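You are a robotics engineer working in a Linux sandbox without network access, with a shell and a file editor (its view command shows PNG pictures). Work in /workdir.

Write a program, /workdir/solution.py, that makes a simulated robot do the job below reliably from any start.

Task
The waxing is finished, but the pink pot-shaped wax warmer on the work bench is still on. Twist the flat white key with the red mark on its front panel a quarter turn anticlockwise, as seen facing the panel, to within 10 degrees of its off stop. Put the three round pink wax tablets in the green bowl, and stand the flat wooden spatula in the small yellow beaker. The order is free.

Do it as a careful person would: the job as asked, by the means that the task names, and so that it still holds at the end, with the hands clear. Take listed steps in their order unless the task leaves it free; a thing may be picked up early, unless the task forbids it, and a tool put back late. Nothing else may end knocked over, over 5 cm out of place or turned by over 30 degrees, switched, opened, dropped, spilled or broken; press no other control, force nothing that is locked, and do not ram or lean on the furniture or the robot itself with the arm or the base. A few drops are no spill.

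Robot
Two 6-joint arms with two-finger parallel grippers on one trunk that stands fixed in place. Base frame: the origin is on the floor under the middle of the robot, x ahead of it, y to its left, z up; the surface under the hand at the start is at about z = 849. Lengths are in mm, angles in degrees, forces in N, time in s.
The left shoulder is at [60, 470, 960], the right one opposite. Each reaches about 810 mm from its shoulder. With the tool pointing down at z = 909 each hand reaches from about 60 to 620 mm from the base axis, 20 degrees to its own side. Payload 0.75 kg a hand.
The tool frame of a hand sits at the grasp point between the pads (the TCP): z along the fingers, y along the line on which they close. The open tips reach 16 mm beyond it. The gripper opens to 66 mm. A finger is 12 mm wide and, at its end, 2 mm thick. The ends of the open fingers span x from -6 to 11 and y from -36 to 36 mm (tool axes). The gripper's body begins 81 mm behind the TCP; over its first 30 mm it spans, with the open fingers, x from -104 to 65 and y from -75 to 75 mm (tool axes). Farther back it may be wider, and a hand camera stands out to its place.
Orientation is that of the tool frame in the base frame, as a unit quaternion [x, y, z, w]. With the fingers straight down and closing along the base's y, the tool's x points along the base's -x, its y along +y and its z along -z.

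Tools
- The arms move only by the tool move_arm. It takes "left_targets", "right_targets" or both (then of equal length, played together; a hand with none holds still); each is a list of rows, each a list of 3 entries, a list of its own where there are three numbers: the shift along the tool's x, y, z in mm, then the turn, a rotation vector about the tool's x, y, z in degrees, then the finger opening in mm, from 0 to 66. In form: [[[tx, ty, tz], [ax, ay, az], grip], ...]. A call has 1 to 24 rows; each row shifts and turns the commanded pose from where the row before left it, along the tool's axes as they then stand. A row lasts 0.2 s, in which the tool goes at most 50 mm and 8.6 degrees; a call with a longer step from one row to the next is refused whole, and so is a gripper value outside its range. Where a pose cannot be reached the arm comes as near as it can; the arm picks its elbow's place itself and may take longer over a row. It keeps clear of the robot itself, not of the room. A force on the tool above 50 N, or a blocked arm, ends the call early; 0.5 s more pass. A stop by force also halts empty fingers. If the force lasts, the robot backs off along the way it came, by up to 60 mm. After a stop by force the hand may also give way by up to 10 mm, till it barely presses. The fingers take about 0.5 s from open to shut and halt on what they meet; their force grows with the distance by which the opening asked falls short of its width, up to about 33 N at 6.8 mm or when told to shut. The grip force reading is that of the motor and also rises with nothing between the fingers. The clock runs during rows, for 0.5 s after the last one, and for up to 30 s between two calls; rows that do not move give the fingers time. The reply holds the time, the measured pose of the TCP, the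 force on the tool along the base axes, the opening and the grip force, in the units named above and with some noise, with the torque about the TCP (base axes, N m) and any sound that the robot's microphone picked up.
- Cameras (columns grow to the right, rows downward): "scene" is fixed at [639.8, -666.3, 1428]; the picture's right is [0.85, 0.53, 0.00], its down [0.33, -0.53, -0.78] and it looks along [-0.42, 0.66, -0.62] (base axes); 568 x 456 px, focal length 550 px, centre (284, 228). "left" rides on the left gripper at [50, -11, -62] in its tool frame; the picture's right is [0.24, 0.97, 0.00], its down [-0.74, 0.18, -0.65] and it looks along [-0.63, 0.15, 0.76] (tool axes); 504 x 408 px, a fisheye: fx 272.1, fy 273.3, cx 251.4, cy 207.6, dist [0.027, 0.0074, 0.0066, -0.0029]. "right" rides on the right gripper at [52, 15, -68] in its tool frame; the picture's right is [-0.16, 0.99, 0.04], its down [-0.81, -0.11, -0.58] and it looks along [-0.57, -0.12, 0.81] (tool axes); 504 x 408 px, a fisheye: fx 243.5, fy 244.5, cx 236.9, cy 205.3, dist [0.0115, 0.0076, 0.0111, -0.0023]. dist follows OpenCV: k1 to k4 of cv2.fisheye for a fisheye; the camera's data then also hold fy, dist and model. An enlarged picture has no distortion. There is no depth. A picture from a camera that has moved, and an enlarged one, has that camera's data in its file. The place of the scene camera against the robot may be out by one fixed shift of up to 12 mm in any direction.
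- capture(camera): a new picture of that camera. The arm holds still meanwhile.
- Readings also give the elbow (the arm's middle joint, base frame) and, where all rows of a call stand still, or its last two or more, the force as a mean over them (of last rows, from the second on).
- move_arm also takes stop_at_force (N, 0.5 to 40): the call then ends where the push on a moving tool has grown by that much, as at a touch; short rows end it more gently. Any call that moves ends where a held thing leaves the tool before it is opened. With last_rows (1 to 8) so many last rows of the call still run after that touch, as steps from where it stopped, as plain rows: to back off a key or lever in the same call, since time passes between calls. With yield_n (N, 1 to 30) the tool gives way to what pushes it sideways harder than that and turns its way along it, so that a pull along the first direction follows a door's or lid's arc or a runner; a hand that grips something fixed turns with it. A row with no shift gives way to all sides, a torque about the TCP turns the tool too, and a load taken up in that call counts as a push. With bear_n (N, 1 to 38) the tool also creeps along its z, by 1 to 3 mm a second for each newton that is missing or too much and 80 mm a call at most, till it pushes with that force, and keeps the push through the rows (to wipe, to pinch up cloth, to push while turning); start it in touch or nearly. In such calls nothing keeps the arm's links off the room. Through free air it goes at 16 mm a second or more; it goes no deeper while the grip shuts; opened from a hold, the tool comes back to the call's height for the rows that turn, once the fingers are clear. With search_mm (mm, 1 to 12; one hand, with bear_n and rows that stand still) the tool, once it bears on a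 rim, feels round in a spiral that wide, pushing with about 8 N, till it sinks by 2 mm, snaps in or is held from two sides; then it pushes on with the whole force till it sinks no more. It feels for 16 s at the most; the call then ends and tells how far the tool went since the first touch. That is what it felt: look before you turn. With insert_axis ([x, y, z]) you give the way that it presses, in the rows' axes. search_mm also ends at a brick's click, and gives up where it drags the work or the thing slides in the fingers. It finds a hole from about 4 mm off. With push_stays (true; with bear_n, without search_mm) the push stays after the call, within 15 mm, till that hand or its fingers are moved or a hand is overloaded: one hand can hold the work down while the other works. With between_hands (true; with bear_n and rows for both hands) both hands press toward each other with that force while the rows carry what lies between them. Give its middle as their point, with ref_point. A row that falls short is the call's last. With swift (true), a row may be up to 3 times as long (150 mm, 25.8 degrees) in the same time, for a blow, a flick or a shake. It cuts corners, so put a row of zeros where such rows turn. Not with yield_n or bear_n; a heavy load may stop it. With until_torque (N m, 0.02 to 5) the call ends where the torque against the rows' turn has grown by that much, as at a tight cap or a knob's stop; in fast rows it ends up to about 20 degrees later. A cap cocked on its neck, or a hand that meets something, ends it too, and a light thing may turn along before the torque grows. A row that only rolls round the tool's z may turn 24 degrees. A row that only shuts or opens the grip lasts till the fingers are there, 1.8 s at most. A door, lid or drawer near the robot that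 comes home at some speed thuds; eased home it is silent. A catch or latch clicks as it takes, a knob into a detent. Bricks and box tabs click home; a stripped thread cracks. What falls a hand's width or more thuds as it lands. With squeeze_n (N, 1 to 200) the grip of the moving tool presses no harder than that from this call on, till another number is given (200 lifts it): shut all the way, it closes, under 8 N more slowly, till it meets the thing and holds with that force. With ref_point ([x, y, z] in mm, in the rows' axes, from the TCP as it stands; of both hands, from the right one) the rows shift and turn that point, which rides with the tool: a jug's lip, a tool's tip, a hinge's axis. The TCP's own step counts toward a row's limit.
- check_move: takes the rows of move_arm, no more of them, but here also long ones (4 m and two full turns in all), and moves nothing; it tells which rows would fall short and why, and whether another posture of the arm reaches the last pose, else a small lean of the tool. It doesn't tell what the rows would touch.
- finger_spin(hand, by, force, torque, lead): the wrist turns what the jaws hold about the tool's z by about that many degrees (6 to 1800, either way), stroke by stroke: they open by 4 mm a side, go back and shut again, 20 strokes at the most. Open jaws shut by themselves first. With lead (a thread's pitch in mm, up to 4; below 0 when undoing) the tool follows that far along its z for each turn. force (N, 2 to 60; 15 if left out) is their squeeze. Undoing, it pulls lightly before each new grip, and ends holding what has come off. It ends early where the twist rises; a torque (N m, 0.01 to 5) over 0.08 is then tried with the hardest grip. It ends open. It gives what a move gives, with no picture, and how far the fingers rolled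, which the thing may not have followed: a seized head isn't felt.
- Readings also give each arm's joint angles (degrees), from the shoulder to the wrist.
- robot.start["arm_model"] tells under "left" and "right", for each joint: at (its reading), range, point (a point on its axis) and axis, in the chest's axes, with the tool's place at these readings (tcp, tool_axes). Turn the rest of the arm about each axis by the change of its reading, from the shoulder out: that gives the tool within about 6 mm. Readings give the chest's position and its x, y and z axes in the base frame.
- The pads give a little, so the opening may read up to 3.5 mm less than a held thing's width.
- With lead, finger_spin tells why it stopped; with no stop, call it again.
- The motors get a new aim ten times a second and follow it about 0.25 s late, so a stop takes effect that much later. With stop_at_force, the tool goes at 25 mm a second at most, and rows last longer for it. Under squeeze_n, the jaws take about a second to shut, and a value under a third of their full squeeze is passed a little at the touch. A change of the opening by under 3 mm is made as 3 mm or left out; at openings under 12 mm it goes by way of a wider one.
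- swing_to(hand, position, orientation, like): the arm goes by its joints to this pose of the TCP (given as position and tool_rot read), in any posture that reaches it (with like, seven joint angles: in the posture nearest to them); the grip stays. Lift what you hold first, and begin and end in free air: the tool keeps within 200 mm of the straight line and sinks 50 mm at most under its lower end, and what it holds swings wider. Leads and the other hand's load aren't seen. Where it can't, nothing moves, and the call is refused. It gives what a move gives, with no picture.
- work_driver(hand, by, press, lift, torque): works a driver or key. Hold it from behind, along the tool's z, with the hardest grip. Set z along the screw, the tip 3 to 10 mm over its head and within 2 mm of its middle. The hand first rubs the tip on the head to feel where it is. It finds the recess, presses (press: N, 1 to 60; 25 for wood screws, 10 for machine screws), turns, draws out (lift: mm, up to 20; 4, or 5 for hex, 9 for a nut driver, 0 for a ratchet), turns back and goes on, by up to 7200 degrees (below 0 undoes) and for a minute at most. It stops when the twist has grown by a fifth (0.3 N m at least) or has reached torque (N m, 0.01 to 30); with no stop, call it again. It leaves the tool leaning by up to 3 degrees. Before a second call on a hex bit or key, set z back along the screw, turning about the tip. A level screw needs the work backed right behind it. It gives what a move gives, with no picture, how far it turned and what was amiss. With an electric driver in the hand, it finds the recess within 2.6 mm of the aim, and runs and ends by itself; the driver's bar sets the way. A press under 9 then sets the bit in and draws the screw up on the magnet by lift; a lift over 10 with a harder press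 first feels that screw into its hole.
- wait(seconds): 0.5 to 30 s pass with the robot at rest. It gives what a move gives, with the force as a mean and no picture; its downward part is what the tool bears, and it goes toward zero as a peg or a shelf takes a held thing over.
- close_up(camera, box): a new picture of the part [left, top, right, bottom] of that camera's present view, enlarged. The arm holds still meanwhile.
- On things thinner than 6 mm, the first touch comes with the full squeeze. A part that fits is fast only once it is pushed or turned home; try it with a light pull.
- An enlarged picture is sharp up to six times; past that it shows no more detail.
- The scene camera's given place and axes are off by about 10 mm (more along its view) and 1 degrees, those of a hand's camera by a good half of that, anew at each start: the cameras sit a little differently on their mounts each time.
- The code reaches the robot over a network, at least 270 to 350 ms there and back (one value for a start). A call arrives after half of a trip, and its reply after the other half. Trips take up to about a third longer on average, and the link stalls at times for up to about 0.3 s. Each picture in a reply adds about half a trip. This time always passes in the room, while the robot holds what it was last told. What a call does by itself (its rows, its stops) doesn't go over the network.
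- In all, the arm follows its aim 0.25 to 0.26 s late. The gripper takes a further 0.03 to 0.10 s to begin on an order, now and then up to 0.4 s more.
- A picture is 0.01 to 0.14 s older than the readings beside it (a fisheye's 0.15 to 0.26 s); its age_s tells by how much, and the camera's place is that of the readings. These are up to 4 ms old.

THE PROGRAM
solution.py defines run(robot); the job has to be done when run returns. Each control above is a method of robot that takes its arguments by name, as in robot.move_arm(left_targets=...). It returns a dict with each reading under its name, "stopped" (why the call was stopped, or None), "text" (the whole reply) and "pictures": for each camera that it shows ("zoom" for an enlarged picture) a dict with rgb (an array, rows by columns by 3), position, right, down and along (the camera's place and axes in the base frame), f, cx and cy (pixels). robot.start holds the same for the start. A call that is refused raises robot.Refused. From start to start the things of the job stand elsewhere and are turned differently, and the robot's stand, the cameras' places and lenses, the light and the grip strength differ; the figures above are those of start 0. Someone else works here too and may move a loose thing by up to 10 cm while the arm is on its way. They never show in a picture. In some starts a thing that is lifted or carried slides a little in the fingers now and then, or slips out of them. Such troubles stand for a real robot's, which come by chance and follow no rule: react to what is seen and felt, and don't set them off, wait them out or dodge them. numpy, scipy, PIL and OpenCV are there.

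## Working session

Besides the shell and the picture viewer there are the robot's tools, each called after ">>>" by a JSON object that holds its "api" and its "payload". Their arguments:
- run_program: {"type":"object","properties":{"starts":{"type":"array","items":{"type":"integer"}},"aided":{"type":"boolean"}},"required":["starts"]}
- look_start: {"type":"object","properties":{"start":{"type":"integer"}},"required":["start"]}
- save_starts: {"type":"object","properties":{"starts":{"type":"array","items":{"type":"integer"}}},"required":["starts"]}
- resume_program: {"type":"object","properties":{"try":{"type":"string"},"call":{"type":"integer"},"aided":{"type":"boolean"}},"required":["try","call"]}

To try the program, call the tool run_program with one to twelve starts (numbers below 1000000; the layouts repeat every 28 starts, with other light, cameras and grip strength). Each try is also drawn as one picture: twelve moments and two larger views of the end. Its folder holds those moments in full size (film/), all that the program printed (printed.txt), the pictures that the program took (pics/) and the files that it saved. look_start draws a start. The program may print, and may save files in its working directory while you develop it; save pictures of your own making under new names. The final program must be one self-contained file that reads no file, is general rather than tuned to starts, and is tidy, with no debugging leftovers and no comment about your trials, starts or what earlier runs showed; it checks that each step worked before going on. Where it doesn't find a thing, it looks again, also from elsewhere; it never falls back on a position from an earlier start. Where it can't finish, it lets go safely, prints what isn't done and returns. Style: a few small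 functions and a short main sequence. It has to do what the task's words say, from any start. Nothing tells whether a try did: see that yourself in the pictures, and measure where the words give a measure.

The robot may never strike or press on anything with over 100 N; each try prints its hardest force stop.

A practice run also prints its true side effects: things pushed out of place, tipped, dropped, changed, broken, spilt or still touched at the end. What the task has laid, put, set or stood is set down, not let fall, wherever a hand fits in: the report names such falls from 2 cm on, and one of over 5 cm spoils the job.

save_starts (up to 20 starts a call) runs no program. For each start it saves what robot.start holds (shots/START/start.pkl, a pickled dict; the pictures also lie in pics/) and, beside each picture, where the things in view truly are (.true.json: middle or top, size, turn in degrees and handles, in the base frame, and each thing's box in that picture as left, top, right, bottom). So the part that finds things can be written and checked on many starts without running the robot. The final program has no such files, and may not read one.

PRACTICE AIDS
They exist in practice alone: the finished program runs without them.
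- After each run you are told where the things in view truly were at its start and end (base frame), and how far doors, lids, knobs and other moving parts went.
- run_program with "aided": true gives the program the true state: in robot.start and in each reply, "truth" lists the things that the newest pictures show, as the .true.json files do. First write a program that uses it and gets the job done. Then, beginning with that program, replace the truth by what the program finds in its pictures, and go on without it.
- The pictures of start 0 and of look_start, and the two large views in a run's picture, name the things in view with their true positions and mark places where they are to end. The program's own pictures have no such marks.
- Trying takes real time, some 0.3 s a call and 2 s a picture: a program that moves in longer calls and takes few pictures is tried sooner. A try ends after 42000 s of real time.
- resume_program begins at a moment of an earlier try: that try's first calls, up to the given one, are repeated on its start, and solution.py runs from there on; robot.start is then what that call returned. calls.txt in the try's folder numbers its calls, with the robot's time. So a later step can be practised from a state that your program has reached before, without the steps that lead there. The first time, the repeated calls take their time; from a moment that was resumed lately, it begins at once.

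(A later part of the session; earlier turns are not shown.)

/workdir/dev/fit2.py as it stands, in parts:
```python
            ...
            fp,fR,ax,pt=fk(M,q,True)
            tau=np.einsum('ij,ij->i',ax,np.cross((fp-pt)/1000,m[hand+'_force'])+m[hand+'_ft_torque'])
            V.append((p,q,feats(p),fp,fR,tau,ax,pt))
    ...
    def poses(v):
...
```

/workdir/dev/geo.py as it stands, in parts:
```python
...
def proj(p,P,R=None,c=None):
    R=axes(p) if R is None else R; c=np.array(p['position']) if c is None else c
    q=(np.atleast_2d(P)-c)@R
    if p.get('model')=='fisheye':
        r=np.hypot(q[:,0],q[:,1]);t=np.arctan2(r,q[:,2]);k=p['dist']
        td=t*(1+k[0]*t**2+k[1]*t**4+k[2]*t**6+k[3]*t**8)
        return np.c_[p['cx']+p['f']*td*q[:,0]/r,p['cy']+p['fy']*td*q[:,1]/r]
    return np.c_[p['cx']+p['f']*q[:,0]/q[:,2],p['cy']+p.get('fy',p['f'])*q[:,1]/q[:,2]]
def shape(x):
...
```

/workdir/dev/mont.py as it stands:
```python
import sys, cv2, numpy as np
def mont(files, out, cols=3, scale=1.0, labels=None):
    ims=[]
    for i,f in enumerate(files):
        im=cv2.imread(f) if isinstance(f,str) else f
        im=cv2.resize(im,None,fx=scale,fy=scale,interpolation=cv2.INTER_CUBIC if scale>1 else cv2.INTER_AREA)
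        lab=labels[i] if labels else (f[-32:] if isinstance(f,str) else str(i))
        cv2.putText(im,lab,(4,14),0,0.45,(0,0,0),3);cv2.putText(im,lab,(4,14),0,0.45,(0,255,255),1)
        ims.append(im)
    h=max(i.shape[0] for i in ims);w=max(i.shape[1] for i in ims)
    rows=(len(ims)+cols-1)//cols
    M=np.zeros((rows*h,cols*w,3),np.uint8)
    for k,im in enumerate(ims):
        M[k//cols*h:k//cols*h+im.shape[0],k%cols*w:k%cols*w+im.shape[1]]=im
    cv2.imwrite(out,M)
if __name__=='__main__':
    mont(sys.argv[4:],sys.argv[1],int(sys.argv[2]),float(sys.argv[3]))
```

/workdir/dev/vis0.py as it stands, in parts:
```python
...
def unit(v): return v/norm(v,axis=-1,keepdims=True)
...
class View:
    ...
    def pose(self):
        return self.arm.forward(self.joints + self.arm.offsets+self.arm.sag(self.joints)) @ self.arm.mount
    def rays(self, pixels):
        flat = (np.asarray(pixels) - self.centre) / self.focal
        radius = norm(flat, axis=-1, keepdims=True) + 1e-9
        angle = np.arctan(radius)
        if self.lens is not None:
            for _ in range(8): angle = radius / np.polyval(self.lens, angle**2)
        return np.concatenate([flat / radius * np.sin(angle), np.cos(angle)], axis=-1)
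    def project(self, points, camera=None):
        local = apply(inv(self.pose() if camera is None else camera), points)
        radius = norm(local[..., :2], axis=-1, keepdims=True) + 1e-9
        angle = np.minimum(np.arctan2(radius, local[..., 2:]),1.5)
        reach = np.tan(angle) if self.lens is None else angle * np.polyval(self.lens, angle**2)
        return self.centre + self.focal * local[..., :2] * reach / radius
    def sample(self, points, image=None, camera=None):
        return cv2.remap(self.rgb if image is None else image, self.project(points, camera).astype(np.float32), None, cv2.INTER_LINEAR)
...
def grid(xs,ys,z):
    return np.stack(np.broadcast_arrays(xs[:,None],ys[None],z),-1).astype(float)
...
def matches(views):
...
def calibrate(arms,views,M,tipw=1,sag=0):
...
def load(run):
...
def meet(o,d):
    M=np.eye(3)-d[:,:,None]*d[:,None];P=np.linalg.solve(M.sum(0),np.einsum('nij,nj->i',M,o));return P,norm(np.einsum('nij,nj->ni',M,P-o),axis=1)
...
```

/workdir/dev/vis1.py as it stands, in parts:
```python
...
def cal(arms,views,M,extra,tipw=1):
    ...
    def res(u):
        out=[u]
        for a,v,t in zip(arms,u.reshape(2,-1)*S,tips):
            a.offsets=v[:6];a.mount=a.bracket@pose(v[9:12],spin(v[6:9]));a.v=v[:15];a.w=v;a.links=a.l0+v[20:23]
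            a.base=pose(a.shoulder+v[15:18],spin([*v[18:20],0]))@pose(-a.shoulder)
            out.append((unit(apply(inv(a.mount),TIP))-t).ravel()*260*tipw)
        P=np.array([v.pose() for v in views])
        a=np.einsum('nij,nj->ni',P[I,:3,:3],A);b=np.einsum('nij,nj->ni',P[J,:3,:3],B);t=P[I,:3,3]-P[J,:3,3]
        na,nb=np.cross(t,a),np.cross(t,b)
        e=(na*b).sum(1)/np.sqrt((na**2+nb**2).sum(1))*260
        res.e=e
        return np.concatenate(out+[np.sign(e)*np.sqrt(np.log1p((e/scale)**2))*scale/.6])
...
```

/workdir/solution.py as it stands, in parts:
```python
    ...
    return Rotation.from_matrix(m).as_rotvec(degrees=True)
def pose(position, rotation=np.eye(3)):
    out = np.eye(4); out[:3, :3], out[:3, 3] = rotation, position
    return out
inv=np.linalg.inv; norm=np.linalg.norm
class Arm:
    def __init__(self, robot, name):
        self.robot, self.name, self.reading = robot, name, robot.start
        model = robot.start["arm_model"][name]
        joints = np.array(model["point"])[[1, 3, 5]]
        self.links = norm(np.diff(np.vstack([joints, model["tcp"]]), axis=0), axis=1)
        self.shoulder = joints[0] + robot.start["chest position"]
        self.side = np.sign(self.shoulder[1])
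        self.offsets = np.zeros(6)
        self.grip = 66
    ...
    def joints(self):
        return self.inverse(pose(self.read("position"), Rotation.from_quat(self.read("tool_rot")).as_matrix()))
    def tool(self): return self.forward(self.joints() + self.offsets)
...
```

View /workdir/view/a.png

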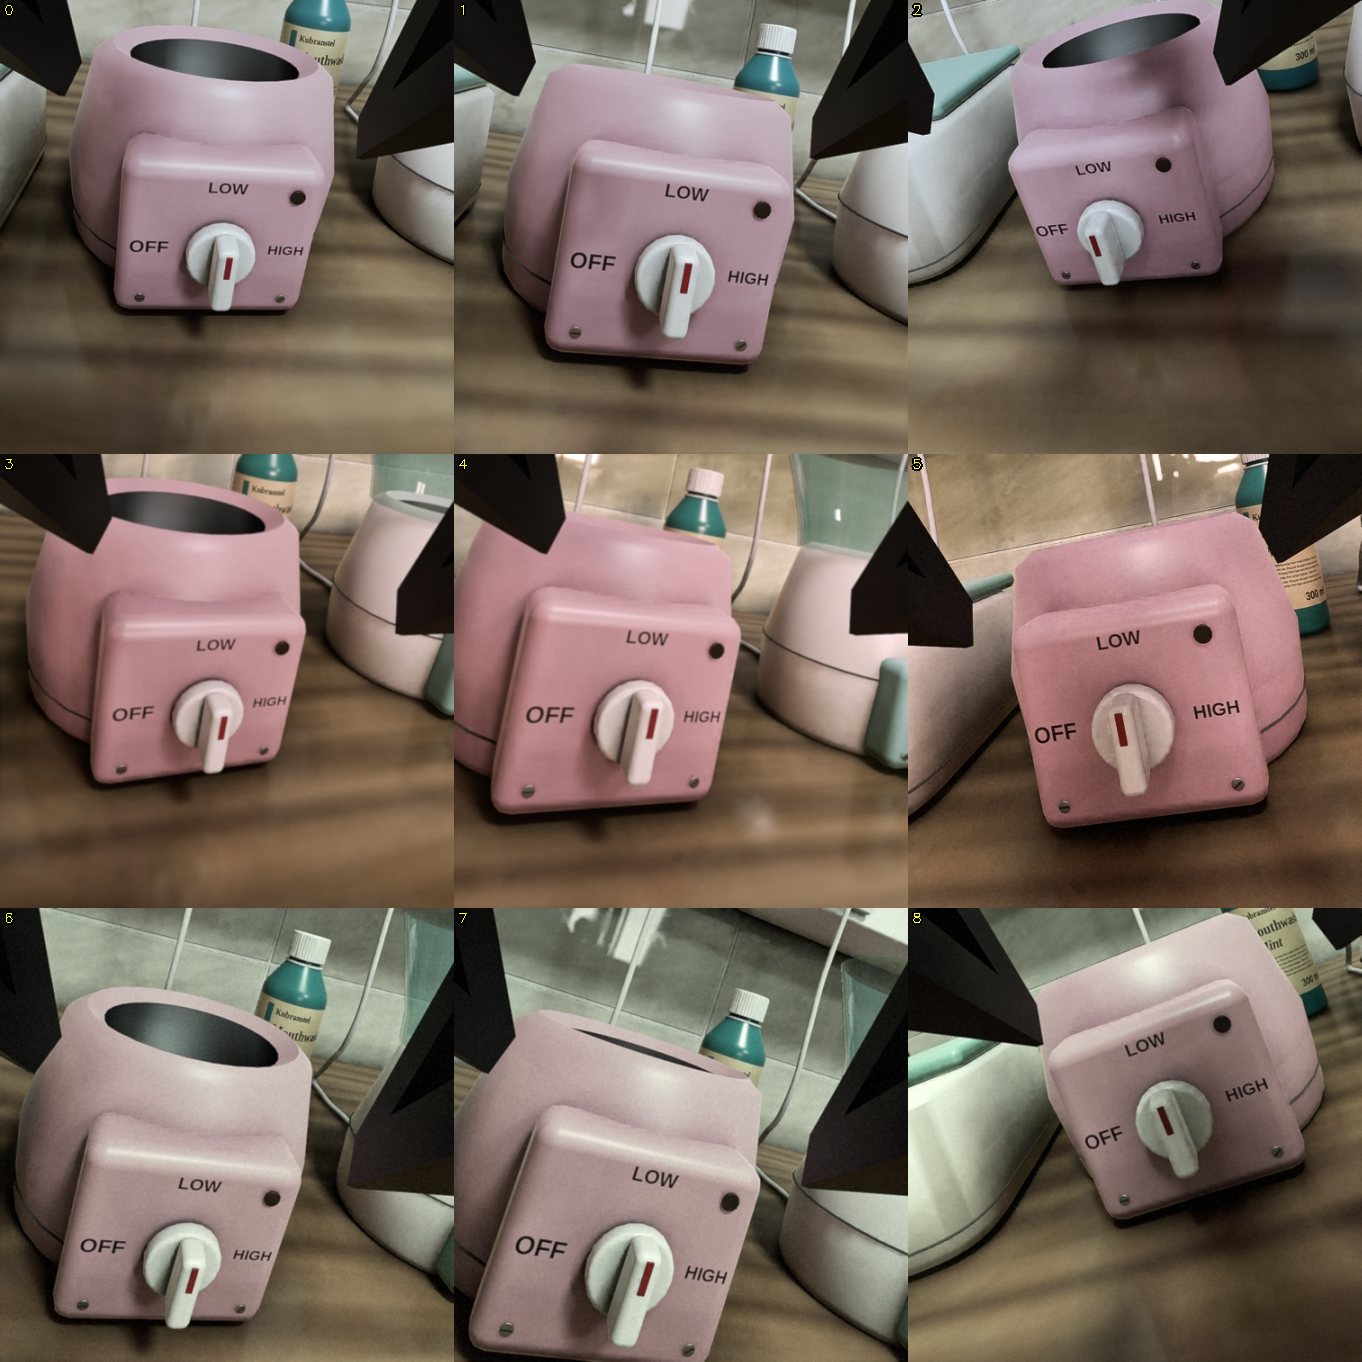

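>>> {"api": "save_starts", "payload": {"starts": [40,42,43,44,46,47,48,49,50,53,54,55,56,57,58,59,61,62,63,64]}}

```text
shots/40: start.pkl, pics/000_scene.true.json, pics/000_right.true.json, pics/000_left.true.json
shots/42: start.pkl, pics/000_scene.true.json, pics/000_right.true.json, pics/000_left.true.json
shots/43: start.pkl, pics/000_scene.true.json, pics/000_right.true.json, pics/000_left.true.json
shots/44: start.pkl, pics/000_scene.true.json, pics/000_right.true.json, pics/000_left.true.json
shots/46: start.pkl, pics/000_scene.true.json, pics/000_right.true.json, pics/000_left.true.json
shots/47: start.pkl, pics/000_scene.true.json, pics/000_right.true.json, pics/000_left.true.json
shots/48: start.pkl, pics/000_scene.true.json, pics/000_right.true.json, pics/000_left.true.json
shots/49: start.pkl, pics/000_scene.true.json, pics/000_right.true.json, pics/000_left.true.json
shots/50: start.pkl, pics/000_scene.true.json, pics/000_right.true.json, pics/000_left.true.json
shots/53: start.pkl, pics/000_scene.true.json, pics/000_right.true.json, pics/000_left.true.json
shots/54: start.pkl, pics/000_scene.true.json, pics/000_right.true.json, pics/000_left.true.json
shots/55: start.pkl, pics/000_scene.true.json, pics/000_right.true.json, pics/000_left.true.json
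shots/56: start.pkl, pics/000_scene.true.json, pics/000_right.true.json, pics/000_left.true.json
shots/57: start.pkl, pics/000_scene.true.json, pics/000_right.true.json, pics/000_left.true.json
shots/58: start.pkl, pics/000_scene.true.json, pics/000_right.true.json, pics/000_left.true.json
shots/59: start.pkl, pics/000_scene.true.json, pics/000_right.true.json, pics/000_left.true.json
shots/61: start.pkl, pics/000_scene.true.json, pics/000_right.true.json, pics/000_left.true.json
shots/62: start.pkl, pics/000_scene.true.json, pics/000_right.true.json, pics/000_left.true.json
shots/63: start.pkl, pics/000_scene.true.json, pics/000_right.true.json, pics/000_left.true.json
shots/64: start.pkl, pics/000_scene.true.json, pics/000_right.true.json, pics/000_left.true.json
```

```bash
cd /workdir; cat > dev/col.py <<'E'
import sys,glob,os;sys.path.insert(0,'dev')
from geo import *
np.set_printoptions(precision=2,suppress=True,linewidth=200)
D={};TB=[];REF=[]
for s in sorted(map(int,os.listdir('shots'))):
    d=pickle.load(open(f'shots/{s}/start.pkl','rb'))
    for c in('left','right'):
        try: t=json.load(open(f'shots/{s}/pics/000_{c}.true.json'))['things']
        except: continue
        p=d['pictures'][c];im=np.log(cv2.GaussianBlur(p['rgb'].astype(np.float32),(0,0),.8)+8)
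        X,Y=np.meshgrid(np.arange(290,500,4.),np.arange(-400,400,4.))
        uv=proj(p,np.c_[X.ravel(),Y.ravel(),X.ravel()*0+850]).round().astype(int)
        uv=uv[(uv>=0).all(1)&(uv<[504,408]).all(1)];px=im[uv[:,1],uv[:,0]];px=px[px.max(1)>np.log(70)]
        ref=np.median(px,0);REF.append(ref);TB.append((px-ref)[::20])
        for x in t:
            if 'box' in x and x['name'] in('wax tablet','mask bowl','rinse beaker','wooden spatula','wax warmer dial'):
                b=np.array(x['box']);cx,cy=(b[:2]+b[2:])//2
                if b[0]<0 or b[1]<0 or b[2]>503 or b[3]>407 or (p['rgb'][b[1]:b[3],b[0]:b[2]].max(2)<40).mean()>.03: continue
                w=(b[2:]-b[:2])//4
                if x['name']=='wooden spatula': w*=0
                for dx,dy in((0,0),(1,0),(-1,0),(0,1),(0,-1)): D.setdefault(x['name'],[]).append(im[cy+dy*w[1],cx+dx*w[0]]-ref)
                if 'dial' in x['name']:
                    for dx,dy in((4,3),(0,8),(-3,0)): D.setdefault('warmer',[]).append(im[min(407,cy+dy*w[1]),min(503,cx+dx*w[0])]-ref)
F=lambda a:np.c_[a[:,0]-a[:,1],a[:,2]-a[:,1],a[:,1]]
print('ref',np.percentile(F(np.array(REF)),[0,50,100],axis=0).T)
img=np.full((700,1200,3),255,np.uint8)
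cols={'table':(60,90,120),'wax tablet':(255,0,255),'mask bowl':(0,180,0),'rinse beaker':(0,200,230),'wooden spatula':(0,0,255),'wax warmer dial':(255,100,0),'warmer':(200,160,200)}
for n,a in [('table',np.vstack(TB))]+list(D.items()):
    f=F(np.array(a));print(n,len(f),*np.percentile(f,[0,2,50,98,100],axis=0).T)
    for x in f:
        cv2.circle(img,(int(400+x[0]*400),int(260-x[1]*280)),0 if n=='table' else 2,cols[n],-1)
        cv2.circle(img,(int(900+x[2]*280),int(260-x[1]*280)),0 if n=='table' else 2,cols[n],-1)
cv2.imwrite('view/a.png',img)
E
python3 dev/col.py
```

```text
ref [[-0.02  0.13  0.29]
 [-0.47 -0.27 -0.11]
 [ 4.59  4.84  5.2 ]]
table 38190 [-0.78 -0.54  0.01  0.14  0.46] [-1.8  -0.51  0.    0.24  0.43] [-1.09 -0.65 -0.    0.45  0.78]
wax warmer dial 260 [-0.2  -0.18 -0.11 -0.02  0.01] [0.12 0.17 0.23 0.31 0.32] [-0.17 -0.03  0.44  0.7   0.77]
warmer 156 [-0.13 -0.1   0.02  0.14  0.16] [0.1  0.21 0.28 0.36 0.38] [-1.38 -0.76  0.3   0.64  0.65]
wax tablet 1020 [-0.12 -0.08  0.01  0.16  0.31] [0.21 0.24 0.3  0.39 0.43] [-0.57  0.09  0.46  0.65  0.69]
wooden spatula 310 [-0.16 -0.14 -0.07  0.03  0.03] [-0.16 -0.15  0.06  0.17  0.19] [0.15 0.17 0.5  0.72 0.74]
rinse beaker 85 [-0.12 -0.05  0.09  0.23  0.26] [-1.88 -1.5  -0.77 -0.42 -0.27] [-1.18 -1.14 -0.09  0.43  0.54]
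mask bowl 105 [-0.67 -0.63 -0.51 -0.36 -0.35] [0.01 0.02 0.14 0.24 0.25] [-0.46 -0.26  0.18  0.43  0.58]
```

View /workdir/view/a.png

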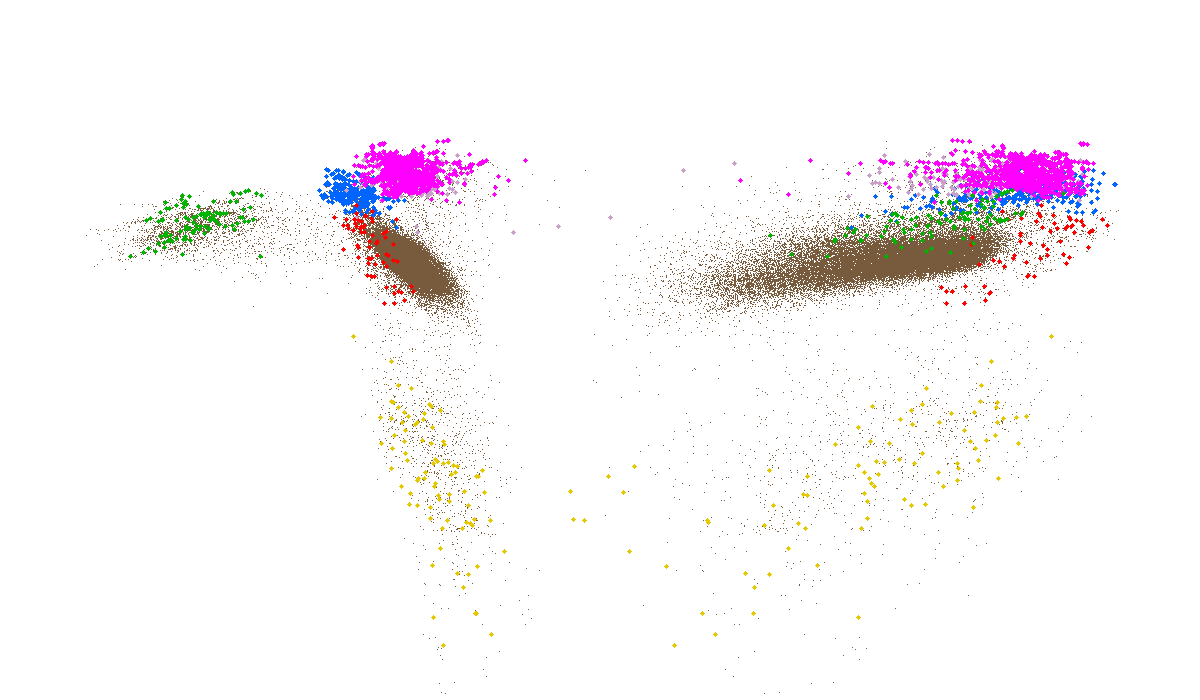

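```bash
cd /workdir; cat > dev/vis2.py <<'E'
from vis0 import *
import warnings;warnings.simplefilter('ignore')
def tone(v,z):
    im=np.log(cv2.GaussianBlur(v.rgb.astype(np.float32),(0,0),.7)+8)
    im[cv2.dilate(v.arm.mask,np.ones((7,7)))>0]=np.nan
    im[[0,-1]]=im[:,[0,-1]]=np.nan
    t=np.dstack([im[...,0]-im[...,1],im[...,2]-im[...,1],im[...,1]])
    s=samp(v,grid(np.arange(290,500,5),np.arange(-400,400,5),z),t).reshape(-1,3)
    return t-np.nanmedian(s,0)
def samp(v,P,im): return cv2.remap(im,v.project(P).astype(np.float32),None,cv2.INTER_LINEAR,borderMode=cv2.BORDER_REPLICATE)
ims=[]
for run in sys.argv[1:]:
    arms,S,X,Z,T=load(run);calibrate(arms,S,matches(S),1,0)
    for a in arms: a.mask=(np.percentile([v.rgb.max(2) for v in S if v.arm is a],70,axis=0)<70).astype(np.uint8)
    for v in S: v.tone=tone(v,850)
    t=time.time()
    zs=np.arange(825,875,1.);cost=[]
    for z in zs:
        P=grid(np.arange(260,540,2),np.arange(-350,350,2),z);st=np.array([samp(v,P,v.tone) for v in S])
        g=np.concatenate([st[:,2:,1:-1]-st[:,:-2,1:-1],st[:,1:-1,2:]-st[:,1:-1,:-2]],-1)[...,[2,5]];g=np.nan_to_num(np.clip(g,-.1,.1))
        cost.append((g.sum(0)**2-(g**2).sum(0)).mean())
    z0=zs[np.argmax(cost)];print(z0,[x['foot_top_z'] for x in T if 'tablet' in x['name']][0],time.time()-t,np.array(cost)[::4]*100)
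    xs,ys=np.arange(150,760,5.),np.arange(-520,520,5.)
    P=grid(np.arange(150,760,2.5),np.arange(-520,520,2.5),z0+3);m=np.nanmedian([samp(v,P,v.tone) for v in S],0)
    ims.append(np.clip(np.exp(m[...,2:]+np.dstack([m[...,1]-.27,0*m[...,0],m[...,0]+.13]))*120,0,255).astype(np.uint8))
    lv=np.arange(5,220,10);W=[];C=[]
    for h in lv:
        st=np.array([samp(v,grid(xs,ys,z0+h),v.tone) for v in S]);n=np.isfinite(st[...,0]).sum(0)
        wood=(abs(st[...,1]+.02)<.14)&(abs(st[...,1]+1.2*st[...,0])<.08)
        W.append(wood.sum(0)/(n+1e-3))
        med=np.nanmedian(st,0);C.append((norm((st-med)*[1,1,.2],axis=-1)<.1).sum(0)/(n+1.))
    W=np.array(W);C=np.array(C)
    H1=np.cumprod(W<.15,0).sum(0)*10
    occ=(W<.15)&(C>.7);H2=(occ*lv[:,None,None]).max(0)
    for H in(H1,H2): ims.append(cv2.resize(cv2.applyColorMap(H.astype(np.uint8),cv2.COLORMAP_TURBO),None,fx=2,fy=2,interpolation=0))
mont(ims,'view/a.png',3,1.3)
E
python3 dev/vis2.py runs/004_start{7,1,2}
```

```text
842.0 [843.0, 856.0] 3.302091598510742 [10.1 12.1 14.  15.4 16.3 16.1 14.8 12.8 10.4  7.7  5.3  3.4  2.1]
849.0 [847.0, 860.0] 3.407379388809204 [ 5.9  7.2  8.7 10.3 12.  13.5 14.2 13.6 12.3 10.5  8.3  6.2  4.5]
856.0 [855.0, 868.0] 3.177532911300659 [ 3.8  4.9  6.1  7.4  8.7  9.9 11.1 11.9 12.2 11.3  9.7  7.9  6. ]
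```

View /workdir/view/a.png

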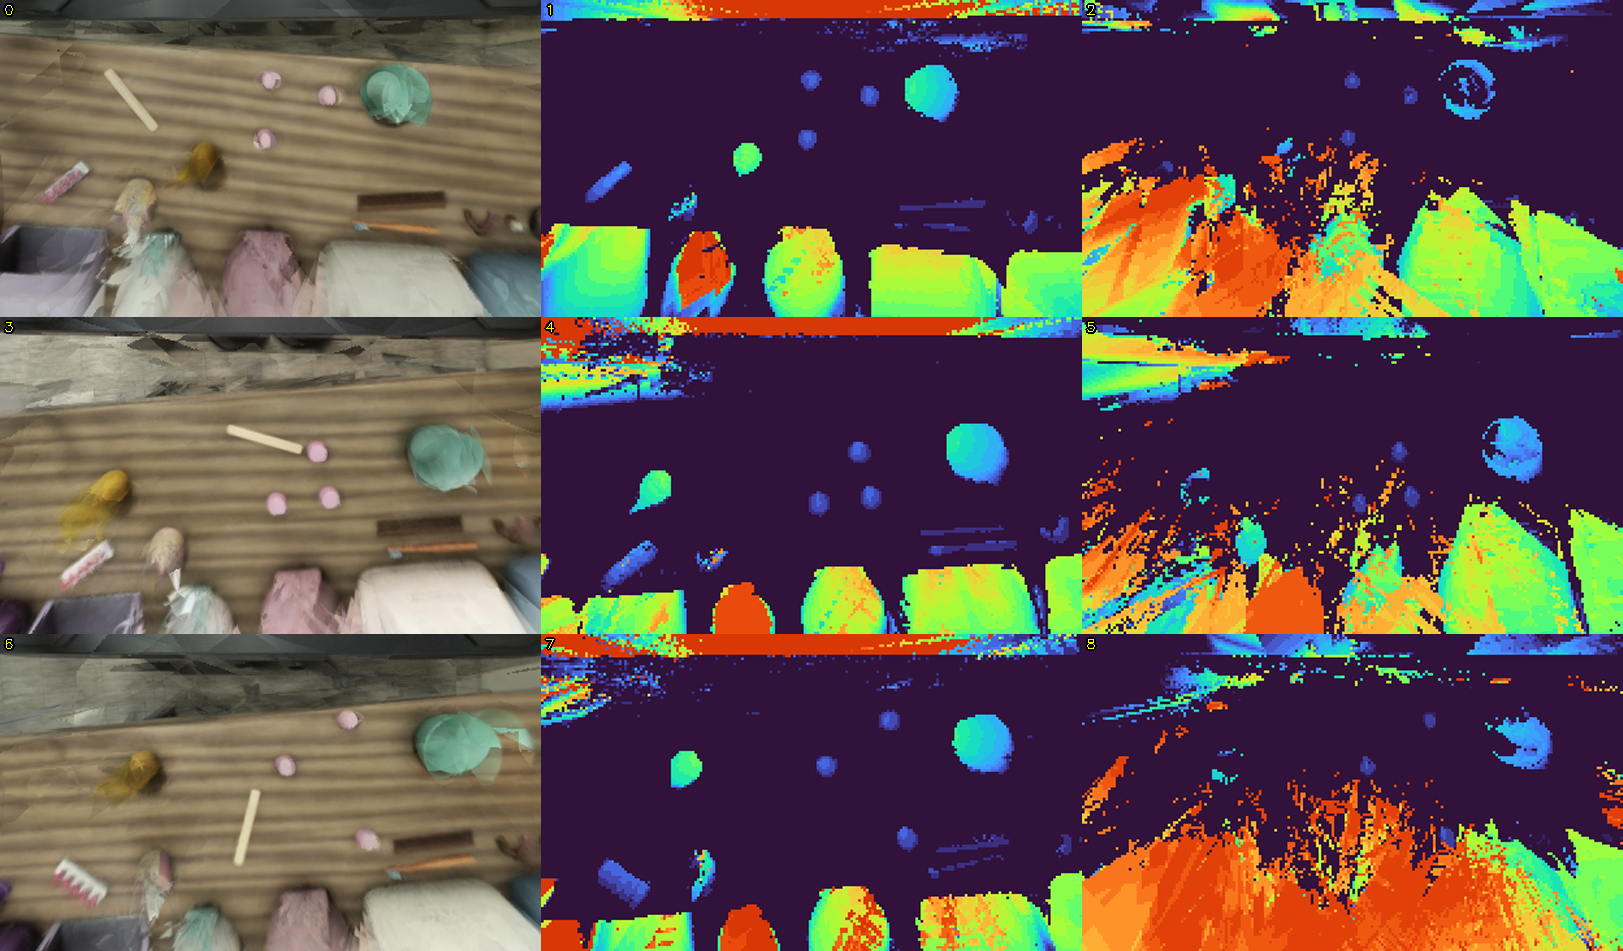

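```bash
cd /workdir; cat > dev/vis3.py <<'E'
from vis0 import *
arms,S,X,Z,T=load('runs/004_start1');calibrate(arms,S+X,matches(S+X),1,0)
D=[x for x in T if 'dial' in x['name']][0];print(D)
O=[]
for z in Z:
    im=np.log(z.rgb+8.);r=cv2.GaussianBlur(im[...,0]-im[...,1],(0,0),1);c=z.project(np.array(D['handles'][0])).astype(int)
    m=np.zeros_like(r,bool);m[c[1]-70:c[1]+70,c[0]-70:c[0]+70]=1;m&=r>.65*r[m].max();uv=np.argwhere(m)[:,::-1]
    O.append((z.pose()[:3,3],z.pose()[:3,:3]@z.rays(np.median(uv,0))))
P,r=meet(*map(np.array,zip(*O)));print(P,r)
n=unit(np.array(D['axis']));l=np.cross([0,0,1],n);ims=[]
def ticks(im,s,step=10):
    im=im.copy();h,w=im.shape[:2]
    for k in range(-20,21):
        for j in range(-20,21): cv2.circle(im,(int(w/2+k*step*s),int(h/2+j*step*s)),1,(255,255,0) if k and j else (0,255,0),-1)
    return im
a=np.arange(60,-60,-.25)
for z,d in((Z[1],0),(Z[1],14),(Z[1],22)):
    ims.append(ticks(z.sample(P+d*n+a[:,None,None]*[0,0,1]+a[None,:,None]*l)[...,::-1],4))
# depth of panel
for d in range(16,30,2):
    G=P+d*n+a[120:320,None,None]*[0,0,1]+a[None,90:170,None]*l;u,v=[z.sample(G)[...,1].astype(float).ravel() for z in(Z[1],Z[2])];print(d,np.corrcoef(u,v)[0,1].round(2),end='; ')
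v=X[0];G=np.stack(np.broadcast_arrays(8+(16-(a[:,None]-30))*.1,a[None]*1.,a[:,None]-30),-1)+[0,40,0]
ims.append(ticks(np.clip(v.sample(G,None,v.arm.mount)[...,::-1]*1.8,0,255).astype(np.uint8),4))
for nm,h,k in(('mask bowl',56,1.2),('rinse beaker',85,1)):
    c=np.array([x for x in T if x['name']==nm][0]['centre'])+[1,-5,0]
    v=min(X,key=lambda v:norm(v.pose()[:2,3]-c[:2]));ims.append(ticks(v.sample(grid(c[0]+a*k,c[1]+a*k,848+h))[...,::-1],4/k));print(v.pose()[:3,3]-[*c[:2],848])
mont(ims,'view/a.png',3,1)
E
python3 dev/vis3.py
```

```text
{'name': 'wax warmer dial', 'centre': [620.0, 58.0, 891.0], 'handles': [[614.0, 58.0, 891.0]], 'moves': 'turns', 'axis': [1.0, 0.1, 0.0], 'pivot': [629.0, 59.0, 891.0], 'now': 90.0, 'shut_open': [0.0, 180.0]}
[608.5  49.9 901.3] [0.2 0.2 0. ]
16 0.54; 18 0.6; 20 0.58; 22 0.9; 24 0.66; 26 0.67; 28 0.64; [-42.3  15.  221.6]
[-49.1 -15.1 224. ]
```

View /workdir/view/a.png

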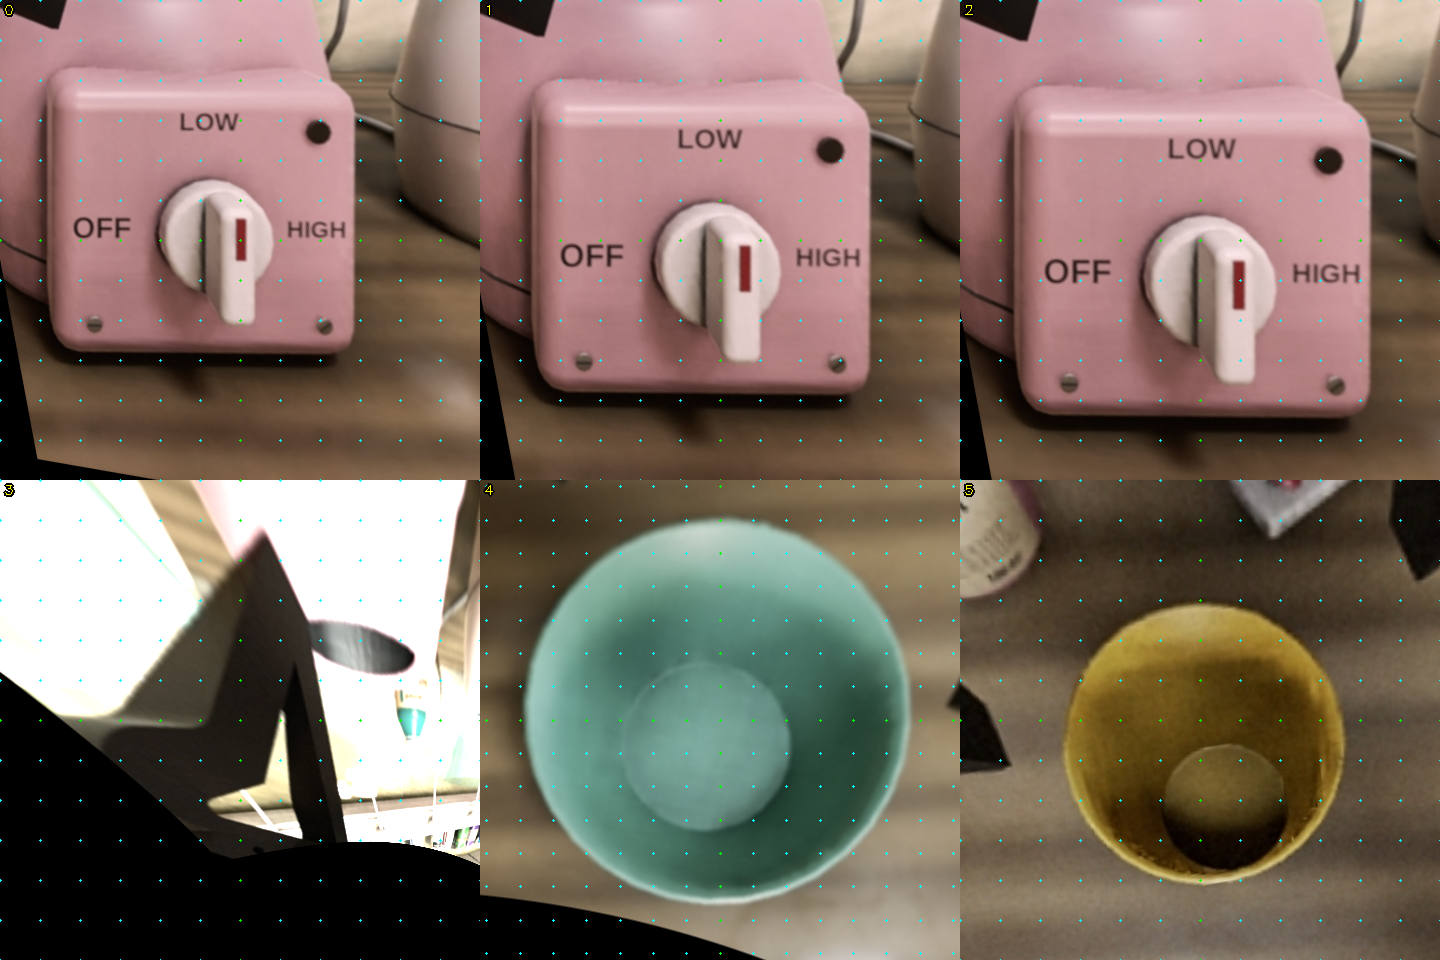

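```bash
cd /workdir; cat > dev/core.py <<'E'
"""Put the wax tablets in the bowl, switch the wax warmer off and stand the spatula in the beaker.

Lengths are in mm and angles in degrees. A pose is a 4 x 4 matrix, in the base frame unless said otherwise.
The pose of a thing lies at the middle of its underside.
"""
from collections import namedtuple
from itertools import combinations, product

import cv2
import numpy as np
from numpy.linalg import inv, norm
from scipy.ndimage import distance_transform_edt, map_coordinates
from scipy.optimize import least_squares
from scipy.spatial.transform import Rotation


class Setback(Exception):
    """A step did not have the result that it should have had."""


# ---------------------------------------------------------------- geometry

def turn(axes, angles):
    return Rotation.from_euler(axes, angles, degrees=True).as_matrix()


def spin(vector):
    return Rotation.from_rotvec(vector, degrees=True).as_matrix()


def spin_of(frame):
    return Rotation.from_matrix(frame[:3, :3]).as_rotvec(degrees=True)


def pose(position, rotation=np.eye(3)):
    frame = np.eye(4)
    frame[:3, :3], frame[:3, 3] = rotation, position
    return frame


def raised(frame, height):
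    return pose([0, 0, height]) @ frame


def apply(frame, points):
    return np.asarray(points) @ frame[:3, :3].T + frame[:3, 3]


def apart(first, second):
    return norm(first[:2, 3] - second[:2, 3])


def unit(vectors):
    return vectors / norm(vectors, axis=-1, keepdims=True)


def grid(xs, ys, z):
    return np.stack(np.broadcast_arrays(xs[:, None], ys, z), axis=-1).astype(float)


def block(low, high):
    """Points that fill a box."""
    return np.array(list(product(*[np.linspace(a, b, int((b - a) / 16) + 2) for a, b in zip(low, high)])))


def outline(radius, length=0):
    """Points and outward normals round a disc, or round a bar with that much straight length between round ends."""
    angles = np.radians(np.arange(0, 360, 30 if length else 10) + 15)
    edge = [((radius * c + np.sign(c) * length / 2, radius * s, 0), (c, s, 0))
            for c, s in zip(np.cos(angles), np.sin(angles))]
    edge += [((x, side * radius, 0), (0, side, 0))
             for x in np.linspace(-0.45, 0.45, length // 10) * length for side in (-1, 1)]
    return tuple(edge)


# ---------------------------------------------------------------- the things and the hands

Kind = namedtuple("Kind", "name colour height radius levels edge yaws")
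PANEL_EDGE = tuple([((0, y, 0), (-1, 0, 0)) for y in range(-35, 36, 7)]
                   + [((x, 43 * side, 0), (0, side, 0)) for x in (8, 12, 16) for side in (-1, 1)])
TABLET = Kind("wax tablet", "pink", 13, 19.5, (3, 12), outline(19.3), (0,))
BOWL = Kind("bowl", "green", 56, 58, (55,), outline(57), (0,))
BEAKER = Kind("beaker", "yellow", 85, 35, (85,), outline(34.5), (0,))
SPATULA = Kind("spatula", "pale", 3, 75, (2,), outline(9, 132), tuple(range(0, 180, 3)))
WARMER = Kind("wax warmer", "pink", 0, 50, (8,), PANEL_EDGE, tuple(range(-24, 25, 3)))
LOOSE = (TABLET, BOWL, BEAKER, SPATULA)
TABLETS = 3
BOWL_FLOOR, BEAKER_FLOOR = 7, 4
KEY_FACE = (-22, 0, 44)         # middle of the key's front, from the foot of the panel
MARK_OFFSET = 7                 # from the key's axis to the middle of its red mark

OPEN = 66
PAD_X, PAD_HALF, TIP_Z = 2.5, 5.5, 16
JOINT_LOW = np.array([-120, -70, 24, -160, 14, -160])
JOINT_HIGH = np.array([120, 78, 155, 160, 118, 160])
XS, YS, CELL = np.arange(150, 800, 5), np.arange(-560, 561, 5), 5
# Viewpoints of the left hand, mirrored for the right: x, y, z, yaw, lean ahead, lean inward.
PARK = (270, 430, 1120, 0, 0, 0)
HIGH_VIEWS = [(250, 330, 1100, 0, 0, 0), (400, 300, 1080, -40, 0, 10), (390, 140, 1070, 10, 5, 5),
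              (220, 80, 1080, -25, -5, 0)]
LOW_VIEWS = [(330, 30, 1040, -10, 25, 20), (430, 190, 1040, -25, 28, -10), (260, 200, 1030, 30, 10, -15),
             (330, 230, 1110, -20, 20, 25)]


def finger_points(opening, side):
    """One finger, a wedge that widens from its tip, in the tool frame."""
    return np.array([(PAD_X + across * min(PAD_HALF + 0.3 * back, 24),
                      side * (opening / 2 + out * min(2 + 0.55 * back, 42)), TIP_Z - back)
                     for back in range(0, 100, 8) for across in (-1, 0, 1) for out in (0, 1)])


def solid_points(kind):
    rim = np.array(kind.edge)[:, 0]
    return np.vstack([rim, rim + [0, 0, kind.height]])


def camera_pose(picture):
    axes = np.column_stack([picture["right"], picture["down"], picture["along"]])
    return pose(picture["position"], Rotation.from_matrix(axes).as_matrix())


class Arm:
    """One arm, with the corrections that turn its readings into true poses."""

    def __init__(self, robot, name):
        self.robot, self.name, self.reading = robot, name, robot.start
        model = robot.start["arm_model"][name]
        joints = np.array(model["point"])[[1, 3, 5]]
        self.links = norm(np.diff(np.vstack([joints, model["tcp"]]), axis=0), axis=1)
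        self.shoulder = joints[0] + robot.start["chest position"]
        self.offsets, self.shift = np.zeros(6), np.zeros(3)
        self.bracket = self.camera = inv(self.tool()) @ camera_pose(robot.start["pictures"][name])
        self.grip, self.load, self.held = OPEN, None, None

    def forward(self, angles):
        upper, fore = turn("ZY", angles[:2]), turn("ZY", [angles[0], angles[1] + angles[2]])
        hand = fore @ turn("ZYZ", angles[3:])
        return pose(self.shoulder + self.links @ [upper[:, 2], fore[:, 2], hand[:, 2]], hand)

    def inverse(self, tool):
        upper, fore, hand = self.links
        wrist = tool[:3, 3] - hand * tool[:3, 2] - self.shoulder
        elbow = np.arccos(np.clip((wrist @ wrist - upper ** 2 - fore ** 2) / (2 * upper * fore), -1, 1))
        lift = np.arccos(wrist[2] / norm(wrist)) - np.arctan2(fore * np.sin(elbow), upper + fore * np.cos(elbow))
        yaw = np.arctan2(wrist[1], wrist[0])
        rest = turn("ZY", np.degrees([yaw, lift + elbow])).T @ tool[:3, :3]
        return np.degrees([yaw, lift, elbow, np.arctan2(rest[1, 2], rest[0, 2]),
                           np.arctan2(norm(rest[:2, 2]), rest[2, 2]), np.arctan2(rest[2, 1], -rest[2, 0])])

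    def read(self, what):
        return self.reading[f"{self.name}_{what}"]

    def angles(self):
        return self.inverse(pose(self.read("position"), Rotation.from_quat(self.read("tool_rot")).as_matrix()))

    def tool(self, angles=None):
        """The true pose of the tool, now or at the given joint readings."""
        return pose(self.shift) @ self.forward((self.angles() if angles is None else angles) + self.offsets)

    def angles_for(self, tool):
        return self.inverse(pose(-self.shift) @ tool) - self.offsets

    def slack(self, tools):
        """How far the joints stay from their limits at these poses; below 0 if one is out of reach."""
        angles = np.array([self.angles_for(tool) for tool in tools])
        return np.minimum(angles - JOINT_LOW, JOINT_HIGH - angles).min()

    def viewpoint(self, x, y, z, yaw, ahead, inward):
        side = np.sign(self.shoulder[1])
        return pose([x, y * side, z], turn("ZXY", [yaw * side, -inward * side, 180 - ahead]))

    def body_points(self):
        lens = self.camera[:3, 3]
        return np.vstack([block((-104, -25, -130), (-40, 25, -81)), block((-30, -55, -111), (30, 55, -81)),
                          block((-38, -38, -235), (38, 38, -120)), block(lens - (16, 18, 45), lens + (16, 18, 12))])

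    def load_points(self):
        return apply(self.held, solid_points(self.load)) if self.load else np.empty((0, 3))

    def line(self, start, goal, step):
        """Joint angles along a straight way."""
        shift, twist = goal[:3, 3] - start[:3, 3], spin_of(inv(start) @ goal)
        count = int(max(norm(shift) / step, norm(twist) / min(step, 6))) + 2
        return [self.angles_for(pose(start[:3, 3] + part * shift, start[:3, :3] @ spin(part * twist)))
                for part in np.linspace(0, 1, count)]

    def arc(self, start, goal):
        """Joint angles along the way on which all joints move together, easing in and out."""
        first, last = self.angles_for(start), self.angles_for(goal)
        size = max(max(norm(shift) / 44, norm(twist) / 7.6) for shift, twist, _ in self.rows(np.linspace(first, last, 11)))
        time = np.linspace(0, 1, int(15 * size) + 3)[:, None]
        return list(first + (last - first) * time ** 2 * (3 - 2 * time))

    def rows(self, path):
        tools = [self.forward(angles) for angles in path]
        steps = [inv(before) @ after for before, after in zip(tools, tools[1:])]
        return [[step[:3, 3].tolist(), spin_of(step).tolist(), self.grip] for step in steps]

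    def follow(self, path, **options):
        """Move along the joint angles; tell whether the arm got through without a stop."""
        rows = self.rows(path)
        for first in range(0, len(rows), 24):
            self.reading = self.robot.move_arm(**{f"{self.name}_targets": rows[first:first + 24]}, **options)
            if self.reading["stopped"]:
                return False
        return True

    def glide(self, goal, step=12, **options):
        return self.follow(self.line(self.tool(), goal, step), **options)

    def set_grip(self, opening, rows=3, **options):
        self.grip = float(np.clip(opening, 0, OPEN))
        self.follow([self.angles()] * (rows + 1), **options)
        return self.read("width")

    def look(self):
        self.set_grip(self.grip, rows=1)
        return View(self, self.robot.capture(camera=self.name)["pictures"][self.name])

    def look_closely(self, point, half):
        """An enlarged picture of what lies within half of the point."""
        self.set_grip(self.grip, rows=1)
        lens, camera = View(self, self.robot.start["pictures"][self.name]), self.tool() @ self.camera
        size = min(lens.focal[0] * half / norm(point - camera[:3, 3]), 150)
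        middle = np.clip(lens.project(point, camera), size, np.array(lens.rgb.shape[1::-1]) - size)
        box = [int(value) for value in (*(middle - size), *(middle + size))]
        return View(self, self.robot.close_up(camera=self.name, box=box)["pictures"]["zoom"])


# ---------------------------------------------------------------- pictures

class View:
    """A picture from a hand's camera."""

    def __init__(self, arm, picture):
        self.arm, self.rgb, self.colours = arm, picture["rgb"], {}
        self.centre = np.array([picture["cx"], picture["cy"]]) - 0.5
        self.focal = np.array([picture["f"], picture.get("fy", picture["f"])])
        self.fisheye = np.r_[picture["dist"][::-1], 1] if picture.get("model") == "fisheye" else None
        self.angles = arm.inverse(camera_pose(picture) @ inv(arm.bracket))
        self.own_parts = [finger_points(arm.read("width"), side) for side in (-1, 1)] + [arm.load_points()]

    def pose(self):
        return self.arm.tool(self.angles) @ self.arm.camera

    def rays(self, pixels):
        """Unit directions of pixels in the camera's frame."""
        flat = (np.asarray(pixels) - self.centre) / self.focal
        radius = norm(flat, axis=-1, keepdims=True) + 1e-9
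        angle = np.arctan(radius)
        for _ in range(0 if self.fisheye is None else 8):
            angle = radius / np.polyval(self.fisheye, angle ** 2)
        return np.concatenate([flat / radius * np.sin(angle), np.cos(angle)], axis=-1)

    def project(self, points, camera=None):
        local = apply(inv(self.pose() if camera is None else camera), points).astype(np.float32)
        radius = np.hypot(local[..., :1], local[..., 1:2]) + 1e-6
        angle = np.minimum(np.arctan2(radius, local[..., 2:]), 1.5)
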